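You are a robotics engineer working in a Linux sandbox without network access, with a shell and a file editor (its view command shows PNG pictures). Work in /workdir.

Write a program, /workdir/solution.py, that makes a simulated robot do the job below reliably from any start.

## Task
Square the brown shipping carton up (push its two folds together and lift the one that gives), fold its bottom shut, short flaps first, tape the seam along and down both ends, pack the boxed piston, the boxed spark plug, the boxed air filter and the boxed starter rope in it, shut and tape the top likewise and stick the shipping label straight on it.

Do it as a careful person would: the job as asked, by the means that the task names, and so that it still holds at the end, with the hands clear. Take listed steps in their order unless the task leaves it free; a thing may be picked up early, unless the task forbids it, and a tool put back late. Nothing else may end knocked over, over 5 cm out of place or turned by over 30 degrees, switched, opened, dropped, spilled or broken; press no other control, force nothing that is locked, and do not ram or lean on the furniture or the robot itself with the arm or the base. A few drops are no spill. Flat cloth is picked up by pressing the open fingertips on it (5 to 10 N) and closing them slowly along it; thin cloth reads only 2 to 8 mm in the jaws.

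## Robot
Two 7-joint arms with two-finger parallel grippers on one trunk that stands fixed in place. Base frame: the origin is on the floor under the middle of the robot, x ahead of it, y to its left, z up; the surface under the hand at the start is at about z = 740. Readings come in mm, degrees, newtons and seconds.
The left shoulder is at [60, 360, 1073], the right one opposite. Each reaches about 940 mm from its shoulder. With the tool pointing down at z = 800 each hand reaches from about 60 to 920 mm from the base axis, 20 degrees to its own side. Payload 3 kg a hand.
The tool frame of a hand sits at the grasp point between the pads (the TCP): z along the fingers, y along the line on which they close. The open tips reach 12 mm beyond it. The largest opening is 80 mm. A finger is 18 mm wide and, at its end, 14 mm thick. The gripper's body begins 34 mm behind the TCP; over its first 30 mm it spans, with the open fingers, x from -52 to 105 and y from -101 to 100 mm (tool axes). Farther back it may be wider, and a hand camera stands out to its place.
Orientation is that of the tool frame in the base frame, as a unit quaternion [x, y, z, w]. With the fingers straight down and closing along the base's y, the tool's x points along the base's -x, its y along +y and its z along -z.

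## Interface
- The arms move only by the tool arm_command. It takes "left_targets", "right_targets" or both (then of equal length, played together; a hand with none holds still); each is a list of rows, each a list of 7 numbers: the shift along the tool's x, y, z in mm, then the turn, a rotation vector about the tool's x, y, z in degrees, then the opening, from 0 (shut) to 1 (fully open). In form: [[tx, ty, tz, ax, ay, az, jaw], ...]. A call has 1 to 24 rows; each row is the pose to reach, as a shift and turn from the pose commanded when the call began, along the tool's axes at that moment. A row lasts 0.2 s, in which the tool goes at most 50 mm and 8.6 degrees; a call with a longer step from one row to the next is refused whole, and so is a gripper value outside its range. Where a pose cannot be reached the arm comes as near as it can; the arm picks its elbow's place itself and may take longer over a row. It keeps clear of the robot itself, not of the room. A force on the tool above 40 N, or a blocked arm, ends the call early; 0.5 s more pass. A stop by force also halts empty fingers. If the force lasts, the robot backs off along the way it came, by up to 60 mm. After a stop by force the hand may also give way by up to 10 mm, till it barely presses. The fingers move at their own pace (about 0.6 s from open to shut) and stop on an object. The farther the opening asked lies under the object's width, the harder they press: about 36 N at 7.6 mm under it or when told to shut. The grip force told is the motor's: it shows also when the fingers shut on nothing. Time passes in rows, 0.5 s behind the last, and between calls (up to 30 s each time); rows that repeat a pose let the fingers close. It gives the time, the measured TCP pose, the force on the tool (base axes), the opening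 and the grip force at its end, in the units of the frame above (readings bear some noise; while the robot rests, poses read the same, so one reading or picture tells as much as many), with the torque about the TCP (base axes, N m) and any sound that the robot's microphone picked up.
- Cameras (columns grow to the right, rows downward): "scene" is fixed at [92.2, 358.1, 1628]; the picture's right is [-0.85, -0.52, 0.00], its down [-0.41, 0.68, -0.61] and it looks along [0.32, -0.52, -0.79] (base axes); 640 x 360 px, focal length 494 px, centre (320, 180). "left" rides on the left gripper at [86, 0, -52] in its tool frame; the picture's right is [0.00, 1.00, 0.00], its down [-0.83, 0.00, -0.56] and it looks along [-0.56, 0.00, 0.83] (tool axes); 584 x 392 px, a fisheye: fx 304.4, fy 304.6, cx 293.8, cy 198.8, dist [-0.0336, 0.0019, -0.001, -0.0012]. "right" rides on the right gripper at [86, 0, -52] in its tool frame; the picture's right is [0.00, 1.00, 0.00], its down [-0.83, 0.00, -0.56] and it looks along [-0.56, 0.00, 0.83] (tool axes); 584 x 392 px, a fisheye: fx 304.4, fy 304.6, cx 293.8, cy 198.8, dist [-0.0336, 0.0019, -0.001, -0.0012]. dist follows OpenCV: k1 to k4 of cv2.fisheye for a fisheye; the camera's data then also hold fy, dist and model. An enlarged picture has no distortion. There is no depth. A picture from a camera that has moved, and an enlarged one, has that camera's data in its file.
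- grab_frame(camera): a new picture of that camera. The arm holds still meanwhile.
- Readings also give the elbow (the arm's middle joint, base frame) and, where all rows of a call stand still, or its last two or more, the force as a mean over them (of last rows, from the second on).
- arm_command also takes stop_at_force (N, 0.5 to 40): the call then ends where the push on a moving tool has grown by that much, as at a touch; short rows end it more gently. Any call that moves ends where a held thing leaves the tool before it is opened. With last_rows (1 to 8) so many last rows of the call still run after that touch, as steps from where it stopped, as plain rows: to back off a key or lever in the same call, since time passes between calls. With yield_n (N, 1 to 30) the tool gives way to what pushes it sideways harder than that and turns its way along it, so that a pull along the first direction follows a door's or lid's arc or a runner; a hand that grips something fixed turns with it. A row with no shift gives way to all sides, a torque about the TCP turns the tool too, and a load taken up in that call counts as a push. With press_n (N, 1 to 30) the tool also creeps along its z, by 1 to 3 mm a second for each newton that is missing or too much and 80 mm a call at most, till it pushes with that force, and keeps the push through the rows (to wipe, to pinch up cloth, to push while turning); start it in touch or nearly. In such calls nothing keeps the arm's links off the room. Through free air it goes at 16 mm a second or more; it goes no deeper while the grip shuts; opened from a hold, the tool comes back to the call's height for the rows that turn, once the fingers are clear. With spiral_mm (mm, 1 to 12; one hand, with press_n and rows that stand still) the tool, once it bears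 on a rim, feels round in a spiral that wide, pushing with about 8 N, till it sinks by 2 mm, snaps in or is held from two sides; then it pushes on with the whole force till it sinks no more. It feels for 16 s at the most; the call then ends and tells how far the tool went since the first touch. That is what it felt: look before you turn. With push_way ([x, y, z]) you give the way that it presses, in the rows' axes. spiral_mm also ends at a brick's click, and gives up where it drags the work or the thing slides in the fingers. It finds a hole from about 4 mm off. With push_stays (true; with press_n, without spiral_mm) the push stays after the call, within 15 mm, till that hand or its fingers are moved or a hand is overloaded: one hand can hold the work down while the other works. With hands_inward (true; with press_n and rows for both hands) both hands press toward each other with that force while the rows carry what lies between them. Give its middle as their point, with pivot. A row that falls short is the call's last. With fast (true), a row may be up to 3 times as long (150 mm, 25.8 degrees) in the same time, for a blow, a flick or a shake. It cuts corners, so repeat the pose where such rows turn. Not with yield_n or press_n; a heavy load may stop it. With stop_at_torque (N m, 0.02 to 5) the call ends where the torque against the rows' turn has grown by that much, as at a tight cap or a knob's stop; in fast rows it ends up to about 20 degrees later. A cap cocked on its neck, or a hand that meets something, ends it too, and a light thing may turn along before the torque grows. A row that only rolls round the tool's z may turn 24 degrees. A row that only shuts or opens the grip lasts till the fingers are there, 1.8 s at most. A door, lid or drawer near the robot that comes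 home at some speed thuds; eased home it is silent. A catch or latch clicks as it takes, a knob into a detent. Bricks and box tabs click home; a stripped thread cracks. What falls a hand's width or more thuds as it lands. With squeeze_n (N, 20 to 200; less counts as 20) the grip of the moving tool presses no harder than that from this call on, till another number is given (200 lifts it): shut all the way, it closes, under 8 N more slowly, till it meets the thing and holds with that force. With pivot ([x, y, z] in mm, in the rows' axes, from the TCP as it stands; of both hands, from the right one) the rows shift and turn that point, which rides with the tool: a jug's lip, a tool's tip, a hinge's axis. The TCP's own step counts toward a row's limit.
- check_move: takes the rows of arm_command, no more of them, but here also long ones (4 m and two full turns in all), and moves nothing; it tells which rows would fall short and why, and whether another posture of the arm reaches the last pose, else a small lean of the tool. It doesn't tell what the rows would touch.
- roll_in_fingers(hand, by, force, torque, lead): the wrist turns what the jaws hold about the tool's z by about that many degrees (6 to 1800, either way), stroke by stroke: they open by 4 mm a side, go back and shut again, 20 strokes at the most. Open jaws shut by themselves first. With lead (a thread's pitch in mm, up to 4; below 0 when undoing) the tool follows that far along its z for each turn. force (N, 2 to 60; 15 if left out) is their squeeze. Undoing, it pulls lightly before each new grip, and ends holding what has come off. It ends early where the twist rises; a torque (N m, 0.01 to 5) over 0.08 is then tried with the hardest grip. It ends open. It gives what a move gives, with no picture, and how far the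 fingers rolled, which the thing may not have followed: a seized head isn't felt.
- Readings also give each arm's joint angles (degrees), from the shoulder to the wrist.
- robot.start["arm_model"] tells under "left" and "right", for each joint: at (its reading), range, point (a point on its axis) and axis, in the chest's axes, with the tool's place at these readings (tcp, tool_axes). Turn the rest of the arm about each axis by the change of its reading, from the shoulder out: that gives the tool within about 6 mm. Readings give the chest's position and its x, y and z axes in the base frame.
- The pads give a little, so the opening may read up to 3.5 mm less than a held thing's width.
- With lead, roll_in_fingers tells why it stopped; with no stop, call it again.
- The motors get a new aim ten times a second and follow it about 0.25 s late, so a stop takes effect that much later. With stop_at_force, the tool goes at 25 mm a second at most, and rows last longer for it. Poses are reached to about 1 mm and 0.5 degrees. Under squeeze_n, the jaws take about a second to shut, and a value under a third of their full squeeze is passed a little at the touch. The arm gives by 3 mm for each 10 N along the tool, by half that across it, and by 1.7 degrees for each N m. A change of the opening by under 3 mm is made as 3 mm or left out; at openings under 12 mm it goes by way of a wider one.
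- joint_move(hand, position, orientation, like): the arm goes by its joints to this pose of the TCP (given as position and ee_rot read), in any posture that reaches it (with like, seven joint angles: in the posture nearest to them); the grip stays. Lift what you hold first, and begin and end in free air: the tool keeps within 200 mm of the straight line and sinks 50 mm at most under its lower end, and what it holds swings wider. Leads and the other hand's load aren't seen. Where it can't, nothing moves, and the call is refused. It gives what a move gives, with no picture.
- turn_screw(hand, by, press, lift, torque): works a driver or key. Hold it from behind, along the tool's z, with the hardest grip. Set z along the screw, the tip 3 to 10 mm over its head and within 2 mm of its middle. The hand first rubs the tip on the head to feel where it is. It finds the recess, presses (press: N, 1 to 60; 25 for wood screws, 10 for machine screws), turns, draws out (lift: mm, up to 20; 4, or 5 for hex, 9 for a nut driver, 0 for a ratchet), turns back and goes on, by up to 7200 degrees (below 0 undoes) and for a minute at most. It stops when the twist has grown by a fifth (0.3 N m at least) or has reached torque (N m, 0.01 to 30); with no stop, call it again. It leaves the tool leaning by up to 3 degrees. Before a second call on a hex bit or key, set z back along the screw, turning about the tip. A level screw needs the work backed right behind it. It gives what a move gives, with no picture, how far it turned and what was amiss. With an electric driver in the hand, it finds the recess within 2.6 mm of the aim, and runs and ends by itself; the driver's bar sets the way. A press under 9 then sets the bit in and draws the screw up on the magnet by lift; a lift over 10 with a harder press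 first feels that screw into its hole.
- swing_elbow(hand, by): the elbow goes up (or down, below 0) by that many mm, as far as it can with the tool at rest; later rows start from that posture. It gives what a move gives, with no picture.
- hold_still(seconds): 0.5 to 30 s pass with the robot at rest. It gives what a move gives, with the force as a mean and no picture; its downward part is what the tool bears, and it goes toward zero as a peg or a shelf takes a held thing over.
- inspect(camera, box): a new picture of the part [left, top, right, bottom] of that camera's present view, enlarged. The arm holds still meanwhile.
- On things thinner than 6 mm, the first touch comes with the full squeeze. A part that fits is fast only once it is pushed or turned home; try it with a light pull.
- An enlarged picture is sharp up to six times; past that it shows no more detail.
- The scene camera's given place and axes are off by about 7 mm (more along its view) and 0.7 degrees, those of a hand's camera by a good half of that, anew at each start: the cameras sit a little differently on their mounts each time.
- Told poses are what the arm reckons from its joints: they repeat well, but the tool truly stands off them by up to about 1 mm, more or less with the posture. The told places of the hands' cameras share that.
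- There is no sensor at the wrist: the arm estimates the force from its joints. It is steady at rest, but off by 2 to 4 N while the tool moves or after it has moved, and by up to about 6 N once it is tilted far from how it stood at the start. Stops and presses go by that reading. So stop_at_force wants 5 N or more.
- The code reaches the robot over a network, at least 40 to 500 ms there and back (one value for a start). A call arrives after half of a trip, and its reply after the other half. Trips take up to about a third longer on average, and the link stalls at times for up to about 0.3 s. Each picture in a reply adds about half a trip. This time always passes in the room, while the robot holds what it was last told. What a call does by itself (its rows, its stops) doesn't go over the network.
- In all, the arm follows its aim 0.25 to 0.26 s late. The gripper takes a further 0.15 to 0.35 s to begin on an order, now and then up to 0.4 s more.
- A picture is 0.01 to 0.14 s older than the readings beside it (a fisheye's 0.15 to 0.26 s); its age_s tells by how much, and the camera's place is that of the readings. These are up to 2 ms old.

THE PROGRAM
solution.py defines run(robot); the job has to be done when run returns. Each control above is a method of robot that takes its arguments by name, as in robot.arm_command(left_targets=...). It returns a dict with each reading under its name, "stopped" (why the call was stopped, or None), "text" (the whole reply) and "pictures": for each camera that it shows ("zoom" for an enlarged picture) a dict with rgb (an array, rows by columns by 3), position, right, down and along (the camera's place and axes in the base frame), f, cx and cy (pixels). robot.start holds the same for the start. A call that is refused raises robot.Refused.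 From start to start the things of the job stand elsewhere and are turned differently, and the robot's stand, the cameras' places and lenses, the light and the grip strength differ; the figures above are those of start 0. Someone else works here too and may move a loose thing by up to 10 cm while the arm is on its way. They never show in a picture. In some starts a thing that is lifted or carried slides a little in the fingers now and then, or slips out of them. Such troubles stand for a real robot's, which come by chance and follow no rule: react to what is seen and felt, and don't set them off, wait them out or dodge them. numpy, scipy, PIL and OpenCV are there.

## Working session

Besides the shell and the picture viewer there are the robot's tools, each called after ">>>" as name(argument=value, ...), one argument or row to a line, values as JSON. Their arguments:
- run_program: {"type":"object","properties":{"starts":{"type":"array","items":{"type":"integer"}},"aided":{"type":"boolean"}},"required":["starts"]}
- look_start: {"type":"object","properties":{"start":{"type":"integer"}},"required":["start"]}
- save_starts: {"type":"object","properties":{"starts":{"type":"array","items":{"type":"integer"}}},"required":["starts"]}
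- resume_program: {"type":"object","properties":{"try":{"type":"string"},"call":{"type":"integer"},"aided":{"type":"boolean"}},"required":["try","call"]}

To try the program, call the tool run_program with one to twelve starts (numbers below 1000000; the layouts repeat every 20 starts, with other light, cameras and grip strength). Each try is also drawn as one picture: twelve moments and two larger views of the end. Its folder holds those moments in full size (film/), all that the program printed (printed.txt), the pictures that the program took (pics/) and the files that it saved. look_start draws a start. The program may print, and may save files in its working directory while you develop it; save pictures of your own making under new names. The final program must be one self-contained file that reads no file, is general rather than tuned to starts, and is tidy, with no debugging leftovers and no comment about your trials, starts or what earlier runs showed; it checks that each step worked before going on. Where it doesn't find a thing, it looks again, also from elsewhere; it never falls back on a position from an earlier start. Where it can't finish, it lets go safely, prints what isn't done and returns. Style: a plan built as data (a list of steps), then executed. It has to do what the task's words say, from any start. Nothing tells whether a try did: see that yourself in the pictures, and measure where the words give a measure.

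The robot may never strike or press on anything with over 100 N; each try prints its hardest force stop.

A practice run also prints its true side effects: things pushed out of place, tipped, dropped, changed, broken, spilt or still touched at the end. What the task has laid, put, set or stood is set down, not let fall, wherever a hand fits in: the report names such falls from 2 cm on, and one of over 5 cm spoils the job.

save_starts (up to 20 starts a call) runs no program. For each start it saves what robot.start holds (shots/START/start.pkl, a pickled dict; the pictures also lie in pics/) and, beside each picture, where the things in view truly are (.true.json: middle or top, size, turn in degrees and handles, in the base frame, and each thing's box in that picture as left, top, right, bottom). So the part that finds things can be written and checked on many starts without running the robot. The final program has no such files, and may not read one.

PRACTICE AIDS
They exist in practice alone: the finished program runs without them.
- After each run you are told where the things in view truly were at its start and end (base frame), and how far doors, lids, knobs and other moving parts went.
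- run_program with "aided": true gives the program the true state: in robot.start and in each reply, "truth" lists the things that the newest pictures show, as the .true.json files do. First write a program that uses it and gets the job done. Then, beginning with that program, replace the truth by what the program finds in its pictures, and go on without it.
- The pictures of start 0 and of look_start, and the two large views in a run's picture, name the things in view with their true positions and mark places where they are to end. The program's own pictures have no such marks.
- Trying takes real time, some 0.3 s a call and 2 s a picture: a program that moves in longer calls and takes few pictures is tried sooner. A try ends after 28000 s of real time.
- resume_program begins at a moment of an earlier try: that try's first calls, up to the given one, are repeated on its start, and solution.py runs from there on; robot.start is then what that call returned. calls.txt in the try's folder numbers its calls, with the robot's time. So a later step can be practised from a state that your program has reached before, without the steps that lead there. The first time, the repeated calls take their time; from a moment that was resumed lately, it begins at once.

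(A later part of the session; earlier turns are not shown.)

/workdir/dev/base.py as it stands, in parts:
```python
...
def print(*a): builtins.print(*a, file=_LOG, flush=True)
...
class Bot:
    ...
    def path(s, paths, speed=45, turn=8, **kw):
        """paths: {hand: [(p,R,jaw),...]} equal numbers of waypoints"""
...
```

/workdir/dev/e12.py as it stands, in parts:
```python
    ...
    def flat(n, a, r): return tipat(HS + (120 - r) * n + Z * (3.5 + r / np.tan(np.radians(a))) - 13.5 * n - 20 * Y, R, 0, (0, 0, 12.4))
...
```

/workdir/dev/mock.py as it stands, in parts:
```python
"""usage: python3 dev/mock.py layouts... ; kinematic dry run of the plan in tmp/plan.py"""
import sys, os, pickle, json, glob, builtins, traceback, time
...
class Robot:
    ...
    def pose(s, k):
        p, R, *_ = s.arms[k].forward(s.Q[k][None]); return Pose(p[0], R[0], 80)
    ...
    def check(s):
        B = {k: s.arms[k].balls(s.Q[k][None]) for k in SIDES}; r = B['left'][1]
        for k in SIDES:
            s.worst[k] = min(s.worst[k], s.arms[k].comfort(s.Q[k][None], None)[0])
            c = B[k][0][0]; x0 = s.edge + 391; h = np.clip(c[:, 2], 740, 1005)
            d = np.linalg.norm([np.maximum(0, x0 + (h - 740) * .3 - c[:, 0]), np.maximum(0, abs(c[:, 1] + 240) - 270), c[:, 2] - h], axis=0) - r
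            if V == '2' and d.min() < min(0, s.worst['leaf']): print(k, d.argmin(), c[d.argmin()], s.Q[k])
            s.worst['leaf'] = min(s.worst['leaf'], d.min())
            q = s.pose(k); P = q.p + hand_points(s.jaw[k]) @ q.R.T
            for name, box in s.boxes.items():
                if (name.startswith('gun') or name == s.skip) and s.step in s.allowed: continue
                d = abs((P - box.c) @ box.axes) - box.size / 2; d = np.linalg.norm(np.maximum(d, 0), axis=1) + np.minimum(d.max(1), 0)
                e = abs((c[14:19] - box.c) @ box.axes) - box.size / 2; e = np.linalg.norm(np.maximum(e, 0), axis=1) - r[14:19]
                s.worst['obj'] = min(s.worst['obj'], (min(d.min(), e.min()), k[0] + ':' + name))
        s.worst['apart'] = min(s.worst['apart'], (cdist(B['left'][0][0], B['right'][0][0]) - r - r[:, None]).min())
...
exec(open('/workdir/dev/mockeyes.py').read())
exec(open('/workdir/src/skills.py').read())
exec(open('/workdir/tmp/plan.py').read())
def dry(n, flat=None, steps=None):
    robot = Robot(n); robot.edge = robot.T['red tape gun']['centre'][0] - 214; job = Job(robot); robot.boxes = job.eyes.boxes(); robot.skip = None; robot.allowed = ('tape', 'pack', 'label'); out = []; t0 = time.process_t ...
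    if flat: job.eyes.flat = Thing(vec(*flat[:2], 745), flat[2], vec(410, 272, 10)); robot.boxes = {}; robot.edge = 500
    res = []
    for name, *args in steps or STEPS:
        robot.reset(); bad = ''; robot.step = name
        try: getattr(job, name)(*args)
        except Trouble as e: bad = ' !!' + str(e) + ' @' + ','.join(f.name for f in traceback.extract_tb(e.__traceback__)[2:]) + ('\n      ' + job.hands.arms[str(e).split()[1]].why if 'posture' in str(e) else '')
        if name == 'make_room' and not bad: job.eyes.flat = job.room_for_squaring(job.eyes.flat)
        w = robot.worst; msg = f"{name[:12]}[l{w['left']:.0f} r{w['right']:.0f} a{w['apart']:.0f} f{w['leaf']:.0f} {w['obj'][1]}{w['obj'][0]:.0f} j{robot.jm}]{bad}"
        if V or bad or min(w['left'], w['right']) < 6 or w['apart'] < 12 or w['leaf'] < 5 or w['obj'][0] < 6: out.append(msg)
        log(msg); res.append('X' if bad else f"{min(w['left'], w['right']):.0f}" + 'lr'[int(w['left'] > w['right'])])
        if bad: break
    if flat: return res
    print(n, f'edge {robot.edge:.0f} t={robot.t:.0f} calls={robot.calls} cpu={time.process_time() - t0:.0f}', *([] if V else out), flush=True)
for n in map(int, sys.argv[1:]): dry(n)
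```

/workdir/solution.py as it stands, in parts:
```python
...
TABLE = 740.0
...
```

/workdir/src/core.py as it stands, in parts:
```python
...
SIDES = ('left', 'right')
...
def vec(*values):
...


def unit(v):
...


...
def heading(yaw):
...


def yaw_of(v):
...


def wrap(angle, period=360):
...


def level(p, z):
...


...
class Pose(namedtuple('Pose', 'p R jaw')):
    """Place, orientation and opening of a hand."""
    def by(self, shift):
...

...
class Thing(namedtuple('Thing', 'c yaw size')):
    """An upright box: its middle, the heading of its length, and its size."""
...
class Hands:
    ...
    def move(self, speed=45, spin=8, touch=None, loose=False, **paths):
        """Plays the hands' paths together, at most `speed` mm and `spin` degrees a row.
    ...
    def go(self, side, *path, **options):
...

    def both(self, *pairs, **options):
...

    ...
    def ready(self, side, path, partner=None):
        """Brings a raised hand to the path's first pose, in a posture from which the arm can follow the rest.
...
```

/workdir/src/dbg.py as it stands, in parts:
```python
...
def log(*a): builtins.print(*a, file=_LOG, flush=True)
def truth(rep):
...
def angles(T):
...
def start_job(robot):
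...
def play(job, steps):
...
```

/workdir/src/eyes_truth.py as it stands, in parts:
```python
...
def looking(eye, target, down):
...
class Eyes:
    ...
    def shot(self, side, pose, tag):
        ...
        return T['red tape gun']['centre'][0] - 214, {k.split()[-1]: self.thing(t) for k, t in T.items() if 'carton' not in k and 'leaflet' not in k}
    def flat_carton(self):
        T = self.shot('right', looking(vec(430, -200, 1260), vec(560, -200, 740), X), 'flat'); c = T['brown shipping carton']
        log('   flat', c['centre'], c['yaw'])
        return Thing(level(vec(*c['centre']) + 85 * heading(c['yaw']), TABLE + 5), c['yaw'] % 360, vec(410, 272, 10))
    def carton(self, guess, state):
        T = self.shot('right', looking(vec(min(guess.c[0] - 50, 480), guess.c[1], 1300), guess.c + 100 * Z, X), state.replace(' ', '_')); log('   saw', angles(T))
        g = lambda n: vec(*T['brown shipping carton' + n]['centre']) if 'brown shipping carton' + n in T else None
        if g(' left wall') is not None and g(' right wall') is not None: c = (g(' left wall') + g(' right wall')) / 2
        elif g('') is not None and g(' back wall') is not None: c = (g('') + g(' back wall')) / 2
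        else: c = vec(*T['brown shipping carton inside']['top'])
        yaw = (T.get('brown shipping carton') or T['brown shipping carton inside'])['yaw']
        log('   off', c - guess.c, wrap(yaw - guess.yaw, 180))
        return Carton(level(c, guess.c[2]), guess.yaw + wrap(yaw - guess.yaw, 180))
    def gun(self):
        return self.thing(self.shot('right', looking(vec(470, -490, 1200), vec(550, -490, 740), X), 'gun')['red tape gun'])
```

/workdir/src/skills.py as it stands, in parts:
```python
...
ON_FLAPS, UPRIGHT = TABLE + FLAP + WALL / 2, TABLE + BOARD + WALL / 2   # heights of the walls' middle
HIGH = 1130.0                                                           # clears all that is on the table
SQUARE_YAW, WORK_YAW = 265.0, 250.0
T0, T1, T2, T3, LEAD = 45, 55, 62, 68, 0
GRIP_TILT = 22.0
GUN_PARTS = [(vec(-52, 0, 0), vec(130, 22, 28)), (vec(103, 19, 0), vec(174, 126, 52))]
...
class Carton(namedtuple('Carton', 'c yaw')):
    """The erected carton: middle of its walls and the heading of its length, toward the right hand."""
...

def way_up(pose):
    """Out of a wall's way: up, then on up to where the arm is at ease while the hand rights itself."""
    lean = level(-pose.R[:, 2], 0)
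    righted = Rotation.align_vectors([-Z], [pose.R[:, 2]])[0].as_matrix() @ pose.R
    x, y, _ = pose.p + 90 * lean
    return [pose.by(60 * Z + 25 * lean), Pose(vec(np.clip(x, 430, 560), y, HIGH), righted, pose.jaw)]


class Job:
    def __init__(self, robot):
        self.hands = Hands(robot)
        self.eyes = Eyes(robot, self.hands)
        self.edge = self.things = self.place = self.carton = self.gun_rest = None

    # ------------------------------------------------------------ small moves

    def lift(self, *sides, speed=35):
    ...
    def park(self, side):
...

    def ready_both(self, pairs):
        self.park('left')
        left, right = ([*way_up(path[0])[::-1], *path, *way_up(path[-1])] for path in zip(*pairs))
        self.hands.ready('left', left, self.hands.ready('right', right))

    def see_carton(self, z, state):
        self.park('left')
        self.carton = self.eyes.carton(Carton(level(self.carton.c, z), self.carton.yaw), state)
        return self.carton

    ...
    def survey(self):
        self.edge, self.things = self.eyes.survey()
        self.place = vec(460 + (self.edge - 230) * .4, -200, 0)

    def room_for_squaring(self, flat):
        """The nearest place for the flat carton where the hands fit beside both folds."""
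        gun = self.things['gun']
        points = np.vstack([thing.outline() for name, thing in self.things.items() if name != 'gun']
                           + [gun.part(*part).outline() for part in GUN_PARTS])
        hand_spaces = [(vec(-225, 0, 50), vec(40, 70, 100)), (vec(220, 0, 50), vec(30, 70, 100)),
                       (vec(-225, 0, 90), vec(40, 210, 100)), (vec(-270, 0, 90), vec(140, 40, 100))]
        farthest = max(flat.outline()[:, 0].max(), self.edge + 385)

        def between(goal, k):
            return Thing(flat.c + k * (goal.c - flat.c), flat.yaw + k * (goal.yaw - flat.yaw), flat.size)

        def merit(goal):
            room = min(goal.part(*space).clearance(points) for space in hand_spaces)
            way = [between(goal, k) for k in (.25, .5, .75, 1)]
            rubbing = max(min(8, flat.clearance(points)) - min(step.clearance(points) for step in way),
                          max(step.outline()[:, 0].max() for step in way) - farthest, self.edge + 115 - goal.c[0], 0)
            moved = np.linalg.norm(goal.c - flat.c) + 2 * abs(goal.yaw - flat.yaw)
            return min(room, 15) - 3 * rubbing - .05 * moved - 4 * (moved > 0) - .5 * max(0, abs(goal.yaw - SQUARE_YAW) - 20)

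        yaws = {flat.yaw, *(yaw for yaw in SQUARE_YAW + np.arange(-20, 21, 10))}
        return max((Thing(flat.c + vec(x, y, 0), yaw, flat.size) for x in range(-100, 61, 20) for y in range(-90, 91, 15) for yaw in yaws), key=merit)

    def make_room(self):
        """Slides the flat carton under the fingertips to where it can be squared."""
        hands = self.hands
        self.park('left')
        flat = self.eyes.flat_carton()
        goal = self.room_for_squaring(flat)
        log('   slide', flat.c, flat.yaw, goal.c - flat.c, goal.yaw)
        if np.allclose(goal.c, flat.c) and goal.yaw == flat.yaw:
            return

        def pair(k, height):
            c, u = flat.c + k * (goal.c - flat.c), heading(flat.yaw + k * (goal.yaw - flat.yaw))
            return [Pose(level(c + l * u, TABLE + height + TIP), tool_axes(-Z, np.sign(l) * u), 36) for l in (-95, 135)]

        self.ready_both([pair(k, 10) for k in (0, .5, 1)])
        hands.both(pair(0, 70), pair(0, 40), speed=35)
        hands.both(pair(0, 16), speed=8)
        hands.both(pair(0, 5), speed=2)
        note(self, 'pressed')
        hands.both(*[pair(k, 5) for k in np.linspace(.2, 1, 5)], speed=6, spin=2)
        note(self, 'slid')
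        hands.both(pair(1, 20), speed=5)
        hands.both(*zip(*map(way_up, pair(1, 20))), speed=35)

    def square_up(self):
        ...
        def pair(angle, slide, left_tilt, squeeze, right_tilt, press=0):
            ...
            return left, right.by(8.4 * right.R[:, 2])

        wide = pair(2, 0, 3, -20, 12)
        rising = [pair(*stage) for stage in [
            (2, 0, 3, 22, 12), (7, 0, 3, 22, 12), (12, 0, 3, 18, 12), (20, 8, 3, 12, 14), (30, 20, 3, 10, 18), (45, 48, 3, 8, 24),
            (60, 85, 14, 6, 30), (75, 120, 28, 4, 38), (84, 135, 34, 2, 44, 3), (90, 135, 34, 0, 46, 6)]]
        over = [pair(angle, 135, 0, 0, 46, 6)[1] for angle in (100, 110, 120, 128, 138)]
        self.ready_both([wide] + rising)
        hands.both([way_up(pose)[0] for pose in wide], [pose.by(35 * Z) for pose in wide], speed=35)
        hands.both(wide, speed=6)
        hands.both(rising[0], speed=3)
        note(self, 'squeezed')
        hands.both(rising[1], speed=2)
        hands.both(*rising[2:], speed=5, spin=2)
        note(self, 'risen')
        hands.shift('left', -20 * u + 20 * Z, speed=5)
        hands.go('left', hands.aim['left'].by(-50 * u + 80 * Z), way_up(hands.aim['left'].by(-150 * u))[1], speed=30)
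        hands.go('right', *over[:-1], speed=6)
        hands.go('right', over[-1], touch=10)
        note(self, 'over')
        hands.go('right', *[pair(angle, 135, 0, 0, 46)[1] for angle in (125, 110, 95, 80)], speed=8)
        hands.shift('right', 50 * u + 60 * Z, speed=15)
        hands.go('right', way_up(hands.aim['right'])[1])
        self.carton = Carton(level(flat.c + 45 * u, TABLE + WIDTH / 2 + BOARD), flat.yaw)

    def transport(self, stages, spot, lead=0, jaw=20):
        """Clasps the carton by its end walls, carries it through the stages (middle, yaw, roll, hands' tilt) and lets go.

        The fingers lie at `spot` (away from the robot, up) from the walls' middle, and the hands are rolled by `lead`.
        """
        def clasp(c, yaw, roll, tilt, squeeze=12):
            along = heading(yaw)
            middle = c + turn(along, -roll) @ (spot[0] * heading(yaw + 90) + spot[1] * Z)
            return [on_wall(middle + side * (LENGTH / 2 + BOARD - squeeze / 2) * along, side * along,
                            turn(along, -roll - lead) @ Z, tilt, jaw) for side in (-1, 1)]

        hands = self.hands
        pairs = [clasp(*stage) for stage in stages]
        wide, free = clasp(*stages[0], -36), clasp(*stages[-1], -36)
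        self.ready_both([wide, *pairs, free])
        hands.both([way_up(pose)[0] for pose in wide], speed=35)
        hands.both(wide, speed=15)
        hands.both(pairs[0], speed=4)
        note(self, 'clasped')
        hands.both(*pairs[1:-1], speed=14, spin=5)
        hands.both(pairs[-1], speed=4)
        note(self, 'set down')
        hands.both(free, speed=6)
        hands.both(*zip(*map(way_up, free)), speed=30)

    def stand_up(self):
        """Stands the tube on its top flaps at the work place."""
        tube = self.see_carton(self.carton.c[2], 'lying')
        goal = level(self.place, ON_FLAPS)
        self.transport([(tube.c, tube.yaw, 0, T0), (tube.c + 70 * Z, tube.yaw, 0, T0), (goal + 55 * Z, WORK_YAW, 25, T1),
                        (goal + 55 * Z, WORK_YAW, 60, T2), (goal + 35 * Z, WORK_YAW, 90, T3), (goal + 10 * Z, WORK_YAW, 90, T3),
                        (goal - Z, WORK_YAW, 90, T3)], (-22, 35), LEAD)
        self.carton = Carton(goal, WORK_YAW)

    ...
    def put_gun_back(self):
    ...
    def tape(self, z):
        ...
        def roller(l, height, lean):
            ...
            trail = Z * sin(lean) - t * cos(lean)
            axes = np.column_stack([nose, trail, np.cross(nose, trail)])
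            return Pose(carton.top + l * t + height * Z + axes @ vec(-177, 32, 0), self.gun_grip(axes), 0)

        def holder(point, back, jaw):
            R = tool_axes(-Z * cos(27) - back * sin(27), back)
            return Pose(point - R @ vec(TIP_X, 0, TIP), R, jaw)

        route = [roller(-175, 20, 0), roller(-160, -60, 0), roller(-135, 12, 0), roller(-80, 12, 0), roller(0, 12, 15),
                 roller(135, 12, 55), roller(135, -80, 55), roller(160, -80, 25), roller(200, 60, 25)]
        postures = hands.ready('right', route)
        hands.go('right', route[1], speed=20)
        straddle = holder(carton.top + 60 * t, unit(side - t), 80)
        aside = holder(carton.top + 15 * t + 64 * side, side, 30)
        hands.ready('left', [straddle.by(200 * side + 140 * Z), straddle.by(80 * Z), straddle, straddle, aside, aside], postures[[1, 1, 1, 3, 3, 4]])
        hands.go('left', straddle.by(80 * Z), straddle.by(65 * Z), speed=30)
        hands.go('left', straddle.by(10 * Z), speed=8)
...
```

```bash
cd /workdir; python3 - <<'E'
s=open('src/skills.py').read()
s=s.replace("T0, T1, T2, T3, LEAD = 45, 55, 62, 68, 0\n","").replace("T0","45").replace("T1","55").replace("T2","62").replace("T3","68").replace("(-22, 35), LEAD)","(-22, 35), 10)")
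s=s.replace("SQUARE_YAW, WORK_YAW = 265.0, 250.0","SQUARE_YAW, WORK_YAW = 266.0, 250.0")
s=s.replace('''        hand_spaces = [(vec(-225, 0, 50), vec(40, 70, 100)), (vec(220, 0, 50), vec(30, 70, 100)),
''','''        hand_spaces = [(vec(-225, 0, 50), vec(40, 70, 100)), (vec(220, 0, 50), vec(30, 70, 100)), (vec(210, 0, 90), vec(20, 200, 100)),
''')
s=s.replace('''            return min(room, 15) - 3 * rubbing - .05 * moved - 4 * (moved > 0) - .5 * max(0, abs(goal.yaw - SQUARE_YAW) - 20)

        yaws = {flat.yaw, *(yaw for yaw in SQUARE_YAW + np.arange(-20, 21, 10))}
        return max((Thing(flat.c + vec(x, y, 0), yaw, flat.size) for x in range(-100, 61, 20) for y in range(-90, 91, 15) for yaw in yaws), key=merit)''','''            cramped = max(0, abs(goal.yaw - SQUARE_YAW) - (goal.c[0] - 320) / 20) + max(0, abs(goal.c[0] - 530) - 90) / 4
            return min(room, 12) - 3 * rubbing - .04 * moved - 4 * (moved > 0) - 2 * cramped

        return max((Thing(flat.c + vec(x, y, 0), yaw, flat.size) for x in range(-90, 76, 15) for y in range(-75, 76, 15)
                    for yaw in (flat.yaw, *(SQUARE_YAW + np.arange(-12, 13, 6)))), key=merit)''')
s=s.replace("self.edge + 115 - goal.c[0], 0)","self.edge + 90 - goal.c[0], 0)")
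open('src/skills.py','w').write(s)
s=open('dev/mock.py').read()
s=s.replace("job.eyes.flat = job.room_for_squaring(job.eyes.flat)","f0 = job.eyes.flat; job.eyes.flat = f = job.room_for_squaring(f0); out.append(f'{f0.c[:2]}{f0.yaw:.0f}>{(f.c - f0.c)[:2]}{f.yaw:.0f}')")
s=s.replace("f'edge {robot.edge:.0f} t={robot.t:.0f} calls={robot.calls} cpu={time.process_time() - t0:.0f}'","f'e{robot.edge:.0f} t{robot.t:.0f}'")
open('dev/mock.py','w').write(s)
E
cat > tmp/plan.py <<'E'
def drop(self): self.hands.go('right', self.hands.aim['right'].by(200*Z)); self.hands.go('left', *way_up(self.hands.aim['left'])); self.put_gun_back()
Job.drop=drop
STEPS=[('survey',), ('make_room',), ('square_up',), ('stand_up',), ('fold_short_flaps', ON_FLAPS), ('fold_long_flaps', ON_FLAPS), ('tape', ON_FLAPS), ('drop',), ('turn_upright',),('fold_short_flaps', UPRIGHT), ('fold_long_flaps', UPRIGHT), ('tape', UPRIGHT), ('drop',)]
E
sed -i "s/robot.allowed = ('tape',/robot.allowed = ('tape', 'drop',/" dev/mock.py; dev/mall 330
```

```text
0 e230 t586 [ 421. -217.]271>[30. 30.]271 stand_up[l20 r21 a251 f-28 r:gunB-6 j1] tape[l14 r12 a18 f-17 r:feeder163 j3]
1 e280 t584 [ 385. -178.]280>[  0. -30.]272 stand_up[l24 r19 a251 f-7 r:gunB11 j1] tape[l15 r19 a22 f3 r:rope148 j3]
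2 e230 t584 [ 413. -197.]279>[45.  0.]266 stand_up[l26 r21 a251 f-28 r:gunB-6 j1] tape[l14 r12 a19 f-17 r:feeder152 j3]
3 e330 t588 [ 517. -138.]278>[-75. -15.]260
4 e330 t550 [ 579. -206.]263>[0. 0.]263 square_up[l15 r15 a133 f34 r:gunB1 j0]
5 e230 t585 [ 390. -152.]270>[45.  0.]272 square_up[l13 r21 a64 f98 l:piston4 j1] stand_up[l21 r21 a251 f-28 r:gunB-6 j1] tape[l14 r8 a18 f-17 r:label142 j3]
6 e330 t12 make_room[l32 r50 a277 f164 r:feeder280 j1] !!the left arm has no posture for this @ready_both,ready
      -9: other=-9 other=27 other=28 sing=28 sing=35 sing=39 other=51 q0=[50. 16.  1. 89. -0. 75. 41.]
7 e380 t241 [ 630. -130.]270>[-15.   0.]270 tape[l19 r33 a317 f162 l:piston322 j1] !!the right arm has no posture for this @ready
      first pose unreachable
8 e280 t555 [ 471. -199.]262>[0. 0.]262 square_up[l21 r21 a77 f88 r:gunB3 j2] stand_up[l21 r23 a251 f-7 r:gunB11 j1] tape[l15 r19 a22 f3 r:feeder137 j3]
9 e380 t243 [ 561. -173.]241>[0. 0.]254 tape[l32 r26 a317 f162 l:plug359 j1] !!the right arm has no posture for this @ready
      first pose unreachable
10 e280 t555 [ 476. -167.]258>[0. 0.]258 stand_up[l25 r18 a251 f-7 r:gunB11 j1] tape[l15 r19 a23 f3 r:label100 j3]
11 e380 t243 [568. -65.]287>[-15. -15.]272 tape[l32 r33 a317 f162 l:label344 j1] !!the right arm has no posture for this @ready
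      first pose unreachable
12 e330 t582 [ 565. -184.]297>[0. 0.]278
13 e330 t553 [ 580. -180.]270>[0. 0.]270
14 e380 t239 [ 663. -184.]266>[-45.   0.]266 tape[l32 r27 a317 f162 l:piston326 j1] !!the right arm has no posture for this @ready
      first pose unreachable
15 e380 t214 [ 539. -165.]257>[0. 0.]257 tape[l32 r26 a318 f162 l:piston332 j1] !!the right arm has no posture for this @ready
      first pose unreachable
16 e280 t582 [ 422. -222.]265>[45. 30.]265 stand_up[l24 r24 a251 f-7 r:gunB11 j1] tape[l15 r19 a22 f3 r:feeder104 j3]
17 e330 t582 [ 494. -177.]276>[0. 0.]260
18 e380 t244 [ 565. -215.]282>[30.  0.]278 square_up[l23 r17 a101 f67 r:gunB-6 j1] tape[l32 r26 a317 f162 l:plug352 j1] !!the right arm has no posture for this @ready
      first pose unreachable
19 e380 t242 [ 600. -174.]253>[-15. -15.]272 tape[l29 r26 a317 f162 l:piston336 j1] !!the right arm has no posture for this @ready
      first pose unreachable
```

```bash
cd /workdir; python3 - <<'E'
s=open('src/skills.py').read()
a=s.index("def way_up"); b=s.index("class Job:")
s=s[:a]+'''def way_up(side, pose):
    """Out of a wall's way: up, then on up to where the arm is at ease while the hand rights itself."""
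    lean = level(-pose.R[:, 2], 0)
    righted = Rotation.align_vectors([-Z], [pose.R[:, 2]])[0].as_matrix() @ pose.R
    reach = level(pose.p + 90 * lean - SHOULDER[side], 0)
    at_ease = SHOULDER[side] + unit(reach) * np.clip(np.linalg.norm(reach), 380, 570)
    return [pose.by(60 * Z + 25 * lean), Pose(level(at_ease, HIGH), righted, pose.jaw)]


'''+s[b:]
s=s.replace("GRIP_TILT = 22.0","SHOULDER = {'left': vec(60, 360, 1073), 'right': vec(60, -360, 1073)}\nGRIP_TILT = 22.0")
a=s.index("    def ready_both"); b=s.index("    def see_carton")
s=s[:a]+'''    def approach(self, pairs):
        """Brings both hands to just above the first of these pairs of poses, ready to follow them."""
        self.park('left')
        left, right = ([*way_up(side, path[0])[::-1], *path, *way_up(side, path[-1])] for side, path in zip(SIDES, zip(*pairs)))
        self.hands.ready('left', left, self.hands.ready('right', right))
        self.hands.both((left[1], right[1]), speed=35)

    def withdraw(self, *sides):
        self.hands.move(speed=30, loose=True, **{side: way_up(side, self.hands.aim[side]) for side in sides})

'''+s[b:]
s=s.replace("self.ready_both(","self.approach(")
s=s.replace("hands.both(pair(0, 70), pair(0, 40), speed=35)","hands.both(pair(0, 40), speed=20)")
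s=s.replace("hands.both(*zip(*map(way_up, pair(1, 20))), speed=35)","self.withdraw(*SIDES)")
s=s.replace("hands.both([way_up(pose)[0] for pose in wide], [pose.by(35 * Z) for pose in wide], speed=35)","hands.both([pose.by(30 * Z) for pose in wide], speed=15)")
s=s.replace("way_up(hands.aim['left'].by(-150 * u))[1]","way_up('left', hands.aim['left'].by(-150 * u))[1]").replace("hands.go('right', way_up(hands.aim['right'])[1])","self.withdraw('right')")
s=s.replace("        hands.both([way_up(pose)[0] for pose in wide], speed=35)\n","").replace("hands.both(*zip(*map(way_up, free)), speed=30)","self.withdraw(*SIDES)")
s=s.replace("lead=0, jaw=20","lead=0, jaw=14").replace("WORK_YAW, 60, 62)","WORK_YAW, 60, 70)").replace("WORK_YAW, 90, 68)","WORK_YAW, 90, 82)").replace("(-22, 35), 10)","(-28, 35), 10)")
s=s.replace("vec(460 + (self.edge - 230) * .4, -200, 0)","vec(445 + (self.edge - 230) * .5, -200, 0)")
s=s.replace("WORK_YAW = 266.0, 250.0","WORK_YAW = 266.0, 247.0")
s=s.replace("route = [roller(-175, 20, 0), roller(-160, -60, 0),","route = [roller(-175, 70, 0).by(130 * side), roller(-160, -60, 0),")
open('src/skills.py','w').write(s)
s=open('tmp/plan.py').read().replace("self.hands.go('left', *way_up(self.hands.aim['left']))","self.withdraw('left')"); open('tmp/plan.py','w').write(s)
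s=open('dev/mock.py').read()
s=s.replace("x0 = s.edge + 391;","x0 = s.edge + 415;"); open('dev/mock.py','w').write(s)
E
dev/mall 300 | sed 's/\[ *[0-9]*\. *-*[0-9]*\.\][0-9]*>\[[^]]*\][0-9]*//'
```

```text
0 e230 t593  turn_upright[l16 r2 a223 f47 r:gunB29 j2] tape[l12 r12 a22 f3 r:feeder166 j3]
1 e280 t588 
2 e230 t589  turn_upright[l16 r2 a223 f47 r:gunB29 j2] tape[l12 r12 a23 f3 r:feeder155 j3]
3 e330 t594 
4 e330 t556  square_up[l16 r15 a138 f58 r:gunB1 j0]
5 e230 t591  square_up[l14 r21 a64 f122 l:piston4 j1] turn_upright[l16 r2 a175 f47 r:gunB18 j2] tape[l12 r8 a22 f3 r:label150 j3]
6 e330 t600  make_room[l31 r23 a54 f-24 r:gunB32 j1] square_up[l17 r22 a133 f103 r:gunB3 j0]
7 e380 t586 
8 e280 t560  square_up[l21 r21 a77 f112 r:gunB3 j2]
9 e380 t589 
10 e280 t563 
11 e380 t589 
12 e330 t586 
13 e330 t558 
14 e380 t584 
15 e380 t556 
16 e280 t588 
17 e330 t588 
18 e380 t589  square_up[l22 r17 a102 f91 r:gunB-6 j1]
19 e380 t588 
```

```bash
cd /workdir; cat > tmp/r.py <<'E'
def run(robot):
    job = start_job(robot)
    play(job, [('survey',), ('make_room',), ('square_up',), ('stand_up',), ('fold_short_flaps', ON_FLAPS), ('fold_long_flaps', ON_FLAPS), ('tape', ON_FLAPS)])
E
sed -i "/log('  ', \[(k, t\['centre'\]/d" src/eyes_truth.py; src/mk eyes_truth.py tmp/r.py
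```

```text
ok
```

>>> run_program(
  starts=[3],
  aided=true,
)

```text
start 3: the program ran to its end; ended at 8 s after 7 calls; force stops 0; side effects: none; picture: runs/030_start3/film.png
truly, at the start (base frame, mm): brown shipping carton middle [505.0, -54.0, 742.0], turned -82.0 degrees; boxed piston middle [410.0, 161.0, 768.0], turned -121.0 degrees; brown shipping carton inside top [461.0, -61.0, 828.0], turned -82.0 degrees; boxed spark plug middle [430.0, 283.0, 753.0], turned 68.0 degrees; boxed air filter middle [533.0, 198.0, 757.0], turned -176.0 degrees; boxed starter rope middle [553.0, 120.0, 755.0], turned 91.0 degrees; shipping label middle [633.0, 239.0, 815.0], turned -87.0 degrees; brown shipping carton back top flap middle [623.0, -209.0, 752.0], turned to 0.0 degrees (shut 90.0, open 0.0); brown shipping carton back wall middle [530.0, -222.0, 752.0], turned to 178.0 degrees (shut 90.0, open 0.0); label feeder middle [659.0, 240.0, 777.0], turned -87.0 degrees; brown shipping carton front top flap middle [598.0, -41.0, 742.0], turned to 0.0 degrees (shut 90.0, open 0.0); brown shipping carton back bottom flap middle [437.0, -236.0, 752.0], turned to 0.0 degrees (shut 90.0, open 0.0); brown shipping carton left top flap middle [589.0, -7.0, 749.0], turned to 0.0 degrees (shut 90.0, open 0.0); brown shipping carton left wall middle [500.0, -19.0, 749.0], turned to 2.0 degrees (shut 90.0, open 0.0); brown shipping carton front bottom flap middle [413.0, -68.0, 742.0], turned to 0.0 degrees (shut 90.0, open 0.0); brown shipping carton left bottom flap middle [411.0, -32.0, 749.0], turned to 0.0 degrees (shut 90.0, open 0.0)
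truly, at the end (base frame, mm): boxed piston middle [410.0, 161.0, 768.0], turned -121.0 degrees; brown shipping carton inside top [461.0, -61.0, 828.0], turned -82.0 degrees; boxed spark plug middle [430.0, 283.0, 753.0], turned 68.0 degrees; boxed air filter middle [533.0, 198.0, 757.0], turned -176.0 degrees; boxed starter rope middle [553.0, 120.0, 755.0], turned 91.0 degrees; shipping label middle [633.0, 239.0, 815.0], turned -87.0 degrees; label feeder middle [659.0, 240.0, 777.0], turned -87.0 degrees; brown shipping carton back wall middle [530.0, -222.0, 752.0], turned to 178.0 degrees (shut 90.0, open 0.0); brown shipping carton back bottom flap middle [437.0, -236.0, 752.0], turned to 0.0 degrees (shut 90.0, open 0.0); brown shipping carton back top flap middle [623.0, -209.0, 752.0], turned to 0.0 degrees (shut 90.0, open 0.0)
truly, parts that move: brown shipping carton back top flap turns from 90 (shut) to 0 (open) degrees: 0 at the start, 0 to 0 on the way, 0 at the end; brown shipping carton back wall turns from 90 (shut) to 0 (open) degrees: 178 at the start, 178 to 178 on the way, 178 at the end; brown shipping carton front top flap turns from 90 (shut) to 0 (open) degrees: 0 at the start, 0 to 0 on the way, 0 at the end; brown shipping carton back bottom flap turns from 90 (shut) to 0 (open) degrees: 0 at the start, 0 to 0 on the way, 0 at the end; brown shipping carton left top flap turns from 90 (shut) to 0 (open) degrees: 0 at the start, 0 to 0 on the way, 0 at the end; brown shipping carton left wall turns from 90 (shut) to 0 (open) degrees: 2 at the start, 2 to 2 on the way, 2 at the end; brown shipping carton front bottom flap turns from 90 (shut) to 0 (open) degrees: 0 at the start, 0 to 0 on the way, 0 at the end; brown shipping carton left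 bottom flap turns from 90 (shut) to 0 (open) degrees: 0 at the start, 0 to 0 on the way, 0 at the end
```

```bash
cd /workdir; dev/lg 100 210 | grep -v "  jm "
```

```text
runs/030_start3
== survey (call +0)
== make_room (call +4)
Traceback (most recent call last):
  File "solution.py", line 340, in play
    try: getattr(job, name)(*args)
         ~~~~~~~~~~~~~~~~~~^^^^^^^
  File "solution.py", line 488, in make_room
    flat = self.eyes.flat_carton()
  File "solution.py", line 366, in flat_carton
    T = self.shot('right', looking(vec(430, -200, 1260), vec(560, -200, 740), X), 'flat'); c = T['brown shipping carton']
                                                                                               ~^^^^^^^^^^^^^^^^^^^^^^^^^
KeyError: 'brown shipping carton'
```

```bash
cd /workdir; python3 - <<'E'
import pickle,glob
p,T,h=pickle.load(open('runs/030_start3/v03_flat.pkl','rb'))
print(list(T)); print(T['brown shipping carton back wall']); print(T.get('brown shipping carton inside'))
E
```

```text
['boxed piston', 'brown shipping carton inside', 'boxed spark plug', 'boxed air filter', 'boxed starter rope', 'shipping label', 'label feeder', 'brown shipping carton back wall', 'brown shipping carton back bottom flap', 'brown shipping carton back top flap']
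{'name': 'brown shipping carton back wall', 'centre': [530.0, -222.0, 752.0], 'moves': 'turns', 'axis': [-0.99, -0.14, 0.0], 'pivot': [547.0, -341.0, 750.0], 'now': 178.0, 'shut_open': [90.0, 0.0]}
{'name': 'brown shipping carton inside', 'top': [461.0, -61.0, 828.0], 'size': [228.0, 158.0], 'yaw': -82.0}
```

```bash
cd /workdir; python3 - <<'E'
s=open('src/eyes_truth.py').read()
a=s.index("    def flat_carton"); b=s.index("    def gun(self)")
s=s[:a]+'''    def flat_carton(self):
        T = self.shot('right', looking(vec(430, -200, 1260), vec(560, -200, 740), X), 'flat'); w = T['brown shipping carton back wall']
        yaw = yaw_of(vec(-w['axis'][1], w['axis'][0])) % 360; c = level(vec(*w['centre']) - 85 * heading(yaw), TABLE + 5)
        log('   flat', c, round(yaw, 1))
        return Thing(c, yaw, vec(410, 272, 10))
    def carton(self, guess, state):
        T = self.shot('right', looking(vec(min(guess.c[0] - 50, 480), guess.c[1], 1300), guess.c + 100 * Z, X), state.replace(' ', '_'))
        T.update(truth(self.robot.grab_frame(camera='scene')))
        g = lambda n, k='centre': vec(*T['brown shipping carton' + n][k]) if 'brown shipping carton' + n in T else None
        pairs = [(g(' left wall'), g(' right wall')), (g(''), g(' back wall'))]
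        if state != 'lying': pairs += [(g(f' {a} {e} flap', 'pivot'), g(f' {b} {e} flap', 'pivot')) for a, b in (('left', 'right'), ('front', 'back')) for e in ('top', 'bottom')]
        cs = [(a + b) / 2 for a, b in pairs if a is not None and b is not None]
        c = np.mean(cs, 0) if cs else vec(*T['brown shipping carton inside']['top'])
        t = T.get('brown shipping carton') or T.get('brown shipping carton inside')
        yaw = t['yaw'] if t else next(yaw_of(v['axis']) for k, v in T.items() if 'flap' in k)
        log('   saw', state, 'off', (c - guess.c)[:2], round(wrap(yaw - guess.yaw, 90), 1), angles(T))
        return Carton(level(c, guess.c[2]), guess.yaw + wrap(yaw - guess.yaw, 90))
'''+s[b:]
open('src/eyes_truth.py','w').write(s)
E
src/mk eyes_truth.py tmp/r.py
```

```text
ok
```

>>> run_program(
  starts=[3],
  aided=true,
)

```text
start 3: the program ran to its end; ended at 281 s after 151 calls; force stops 1, the hardest at 45 N; side effects: parcel gun is still touched; picture: runs/031_start3/film.png
truly, at the start (base frame, mm): brown shipping carton middle [505.0, -54.0, 742.0], turned -82.0 degrees; boxed piston middle [410.0, 161.0, 768.0], turned -121.0 degrees; brown shipping carton inside top [461.0, -61.0, 828.0], turned -82.0 degrees; boxed spark plug middle [430.0, 283.0, 753.0], turned 68.0 degrees; boxed air filter middle [533.0, 198.0, 757.0], turned -176.0 degrees; boxed starter rope middle [553.0, 120.0, 755.0], turned 91.0 degrees; shipping label middle [633.0, 239.0, 815.0], turned -87.0 degrees; brown shipping carton back top flap middle [623.0, -209.0, 752.0], turned to 0.0 degrees (shut 90.0, open 0.0); brown shipping carton back wall middle [530.0, -222.0, 752.0], turned to 178.0 degrees (shut 90.0, open 0.0);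 label feeder middle [659.0, 240.0, 777.0], turned -87.0 degrees; brown shipping carton front top flap middle [598.0, -41.0, 742.0], turned to 0.0 degrees (shut 90.0, open 0.0); brown shipping carton back bottom flap middle [437.0, -236.0, 752.0], turned to 0.0 degrees (shut 90.0, open 0.0); brown shipping carton left top flap middle [589.0, -7.0, 749.0], turned to 0.0 degrees (shut 90.0, open 0.0); brown shipping carton left wall middle [500.0, -19.0, 749.0], turned to 2.0 degrees (shut 90.0, open 0.0); brown shipping carton front bottom flap middle [413.0, -68.0, 742.0], turned to 0.0 degrees (shut 90.0, open 0.0); brown shipping carton left bottom flap middle [411.0, -32.0, 749.0], turned to 0.0 degrees (shut 90.0, open 0.0)
truly, at the end (base frame, mm): brown shipping carton middle [338.0, -162.0, 876.0], turned -124.0 degrees; boxed piston middle [410.0, 161.0, 768.0], turned -121.0 degrees; brown shipping carton inside top [410.0, -210.0, 921.0], turned -124.0 degrees; boxed spark plug middle [430.0, 283.0, 753.0], turned 68.0 degrees; boxed air filter middle [533.0, 198.0, 757.0], turned -176.0 degrees; boxed starter rope middle [553.0, 120.0, 755.0], turned 91.0 degrees; shipping label middle [633.0, 239.0, 815.0], turned -87.0 degrees; brown shipping carton back bottom flap middle [457.0, -244.0, 959.0], turned to 43.2 degrees (shut 90.0, open 0.0); brown shipping carton front bottom flap middle [364.0, -179.0, 957.0], turned to 45.6 degrees (shut 90.0, open 0.0); red tape gun middle [531.0, -72.0, 1076.0], turned 148.0 degrees; brown shipping carton left bottom flap middle [453.0, -145.0, 925.0], turned to 87.6 degrees (shut 90.0, open 0.0); brown shipping carton right bottom flap middle [366.0, -277.0, 925.0], turned to 87.4 degrees (shut 90.0, open 0.0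); brown shipping carton back wall middle [481.0, -260.0, 876.0], turned to 90.7 degrees (shut 90.0, open 0.0); brown shipping carton left wall middle [478.0, -110.0, 876.0], turned to 89.3 degrees (shut 90.0, open 0.0); brown shipping carton back top flap middle [482.0, -260.0, 783.0], turned to -0.4 degrees (shut 90.0, open 0.0); brown shipping carton left top flap middle [478.0, -110.0, 787.0], turned to 0.0 degrees (shut 90.0, open 0.0)
truly, parts that move: brown shipping carton back top flap turns from 90 (shut) to 0 (open) degrees: 0 at the start, -3.5 to 3.8 on the way, -0.4 at the end; brown shipping carton back wall turns from 90 (shut) to 0 (open) degrees: 178 at the start, 45 to 178 on the way, 90.7 at the end; brown shipping carton front top flap turns from 90 (shut) to 0 (open) degrees: 0 at the start, -2.9 to 11.1 on the way, 4.3 at the end; brown shipping carton back bottom flap turns from 90 (shut) to 0 (open) degrees: 0 at the start, -1.5 to 86 on the way, 43.2 at the end; brown shipping carton left top flap turns from 90 (shut) to 0 (open) degrees: 0 at the start, 0 to 0 on the way, 0 at the end; brown shipping carton left wall turns from 90 (shut) to 0 (open) degrees: 2 at the start, 2 to 135 on the way, 89.3 at the end; brown shipping carton front bottom flap turns from 90 (shut) to 0 (open) degrees: 0 at the start, -1.5 to 85.6 on the way, 45.6 at the end; brown shipping carton left bottom flap turns from 90 (shut) to 0 (open) degrees: 0 at the start, -0.2 to 154.3 on the way, 87.6 at the end
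```

```bash
cd /workdir; dev/lg 100 210 | grep -v "  jm "
```

```text
runs/031_start3
== survey (call +0)
== make_room (call +4)
   flat [ 518.1 -137.8  745. ] 278.0
   slide [ 518.1 -137.8  745. ] 278.04906170167453 [-75. -15.   0.] 260.0
[26] pressed | l d[-0.2 -0.5  6.9] F[-6.8  4.6 17. ] w35.9 | r d[-0.5  0.3  6.7] F[-3.8 -2.3 19.6] w36.3 | 
[31] slid | l d[ 4.2 -0.6  8. ] F[ 4.1  2.2 15.2] w35.1 | r d[2.2 1.3 6.2] F[ 8.3  1.5 20.9] w35.5 | 
== square_up (call +19)
   flat [ 444.5 -153.3  745. ] 260.2
[58] squeezed | l d[ 1.8 10.6  0.2] F[ 0.6 21.4  4.6] w35.9 | r d[-2.  -9.6  0.1] F[ -6.5 -28.6   7.4] w36.3 | 
[71] risen | l d[0.1 2.6 0.6] F[-1.5  8.9 -3.7] w35.9 | r d[0.4 1.2 5.4] F[-5.2 -6.1 26.5] w36.3 | [438.0, -200.0, 747.0] -100 3 lw=91
[83] over | r d[0. 0. 0.] F[ 0.5 -0.8  6.7] w36.3 | lw=135 rw=135
== stand_up (call +42)
   saw lying off [ -1.8 -16.4] -0.2 [438.0, -197.0, 742.0] -100 0 lw=78 rw=78
[116] clasped | l d[2.7 6.9 0.6] F[ 2.1 17.2 -2.7] w14.1 | r d[-0.9 -4.7  1.1] F[ -2.  -12.7  -1.5] w14.1 | [440.0, -196.0, 742.0] -101 0 lw=82 rw=82
[125] set down | l d[3.3 5.5 2.1] F[ 3.2 13.8  0.8] w12.9 | r d[-1.2 -5.   1.7] F[-1.5 -9.   8.4] w14.8 | [420.0, -154.0, 876.0] -113 90 lw=84 rw=84
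== fold_short_flaps 876.0 (call +59)
   saw open off [0.5 4.8] 0.0 [419.0, -154.0, 876.0] -113 90 lw=84 rw=84
[142] edge | r d[0. 0. 0.] F[1.1 1.3 1.3] w0.0 | [419.0, -154.0, 876.0] -113 90 lw=84 rw=84
[147] tipped | r d[-0.   0.7  0.8] F[2.1 2.5 4.3] w0.0 | [412.0, -161.0, 876.0] -115 90 lw=88 rb=78 rw=88
[157] led | r d[0.4 0.7 1.1] F[1.5 2.  6.1] w56.2 | [414.0, -150.0, 876.0] -113 90 rb=135 rw=87
[159] pinched | r d[-0.6 -0.   0. ] F[1.8 2.2 0.7] w21.5 | [406.0, -157.0, 876.0] -111 90 rb=156 rw=88
   saw one short off [-11.4   0.2] 2.0 [404.0, -161.0, 876.0] -111 90 lw=88 rb=103 rw=88
[172] edge | r d[0. 0. 0.] F[ 0.1 -0.1  3.8] w0.0 | [405.0, -161.0, 876.0] -111 90 lw=88 rb=102 rw=88
[177] tipped | r d[-0.4 -0.9  1.4] F[-1.4 -0.7  4. ] w0.0 | [410.0, -158.0, 876.0] -111 90 lb=78 lw=88 rb=86 rw=88
[186] led | r d[ 0.1 -1.5  0.3] F[ 0.2 -1.7  4.8] w55.9 | [408.0, -170.0, 876.0] -110 90 lb=138 lw=88 rb=85
[189] pinched | r d[-0.3 -0.6  0.7] F[-1.  -0.9  3.1] w22.9 | [409.0, -167.0, 876.0] -109 90 lb=154 lw=88 rb=85
== fold_long_flaps 876.0 (call +101)
   saw shorts off [7.1 0.8] 2.0 [410.0, -163.0, 876.0] -109 90 lb=99 lw=88 rb=85 rw=88
[202] edge | r d[0. 0. 0.] F[ 0.2 -0.6  2.8] w0.0 | [410.0, -163.0, 876.0] -109 90 lb=98 lw=88 rb=85 rw=88
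[208] tipped | r d[ 0.3 -0.3  1.8] F[3.3 0.1 6.3] w0.0 | [402.0, -160.0, 876.0] -109 90 fb=86 ft=6 lb=90 lw=88 rb=89 rw=88
[216] edge | r d[0. 0. 0.] F[ 1.  -0.1  3.8] w0.0 | [406.0, -162.0, 876.0] -109 90 fb=43 lb=89 lw=88 rb=86 rw=88
[222] tipped | r d[0.2 0.6 1.2] F[-0.5  2.5  4.9] w0.0 | [414.0, -167.0, 876.0] -110 90 bb=86 bt=4 fb=42 lb=90 lw=89 rb=90 rw=89
== tape 876.0 (call +123)
   saw longs off [-0.9 -1.4] 0.0 [409.0, -165.0, 876.0] -109 90 bb=43 fb=42 lb=88 lw=89 rb=88
[243] gun | r d[-0.2  0.6 -0.5] F[2.7 1.1 1.2] w21.8 | [409.0, -165.0, 876.0] -109 90 bb=43 fb=42 rb=88 rw=89
[265] held | l d[ 2.6 -0.3 14.8] F[ 0.2  0.4 21.2] w79.9 | r d[-2.   0.5 -0.5] F[ 0.6 -1.2 -1.7] w21.8 | [392.0, -156.0, 876.0] -111 90 bb=71 fb=84 lb=90 lw=89 rb=89 rw=89
[269] on wall | l d[ 2.5 -0.4 14.6] F[ 0.4  0.1 20.5] w79.9 | r d[-1.4  2.6 -0.4] F[ 4.   5.7 -2.9] w21.8 | [392.0, -157.0, 876.0] -111 90 bb=71 fb=84 lb=90 lw=89 rb=89 rw=89
   > heard: rip, rip
[276] on top | l d[ 1.7 -0.7 14.6] F[ 0.  -0.6 20. ] w79.9 | r d[-0.5  4.4  2.9] F[ 2.9 10.6  4. ] w25.2 | [387.0, -166.0, 876.0] -111 90 bb=71 fb=84 lb=89 rb=90 rw=92
   STOP stopped in row 3 (left hand): the force on the tool passed its limit at 45 N (the readings are from after the 
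Traceback (most recent call last):
  File "solution.py", line 340, in play
    try: getattr(job, name)(*args)
         ~~~~~~~~~~~~~~~~~~^^^^^^^
  File "solution.py", line 711, in tape
    hands.go('left', aside.by(-8 * Z), speed=3)
    ~~~~~~~~^^^^^^^^^^^^^^^^^^^^^^^^^^^^^^^^^^^
  File "solution.py", line 256, in go
    return self.move(**{side: path}, **options)
           ~~~~~~~~~^^^^^^^^^^^^^^^^^^^^^^^^^^^
  File "solution.py", line 250, in move
    raise Trouble(why)
<run_path>.Trouble: stopped in row 3 (left hand): the force on the tool passed its limit at 45 N (the readings are from after the stop); the commanded pose is now the measured one
```

```bash
cd /workdir; ls runs/031_start3/film; tail -32 runs/031_start3/calls.txt | grep -v grab | tr '\n' ';'; python3 - <<'E'
from PIL import Image
im=Image.open('runs/031_start3/film.png'); print(im.size); w,h=im.size
im.crop((0,h*0.62,w,h)).save('tmp/a.png')
E
```

```text
00_0s.png
01_27s.png
02_58s.png
03_83s.png
04_100s.png
05_124s.png
06_148s.png
07_166s.png
08_189s.png
09_216s.png
10_266s.png
11_281s.png
120 222.5 s arm_command;122 225.1 s arm_command;123 226.4 s arm_command;124 227.8 s arm_command;127 230.3 s arm_command;129 234.8 s joint_move;130 236.1 s arm_command;131 238.7 s arm_command;132 240.5 s arm_command;133 242.7 s arm_command;135 244.8 s arm_command;136 248.6 s arm_command;137 253.8 s joint_move;138 256.4 s arm_command;139 259.3 s joint_move;140 261.5 s arm_command;141 263.5 s arm_command;142 265.4 s arm_command;144 266.6 s arm_command;145 269.1 s arm_command;147 274.7 s arm_command;148 276.2 s arm_command;150 279.7 s arm_command;151 280.8 s arm_command;(1280, 1000)
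```

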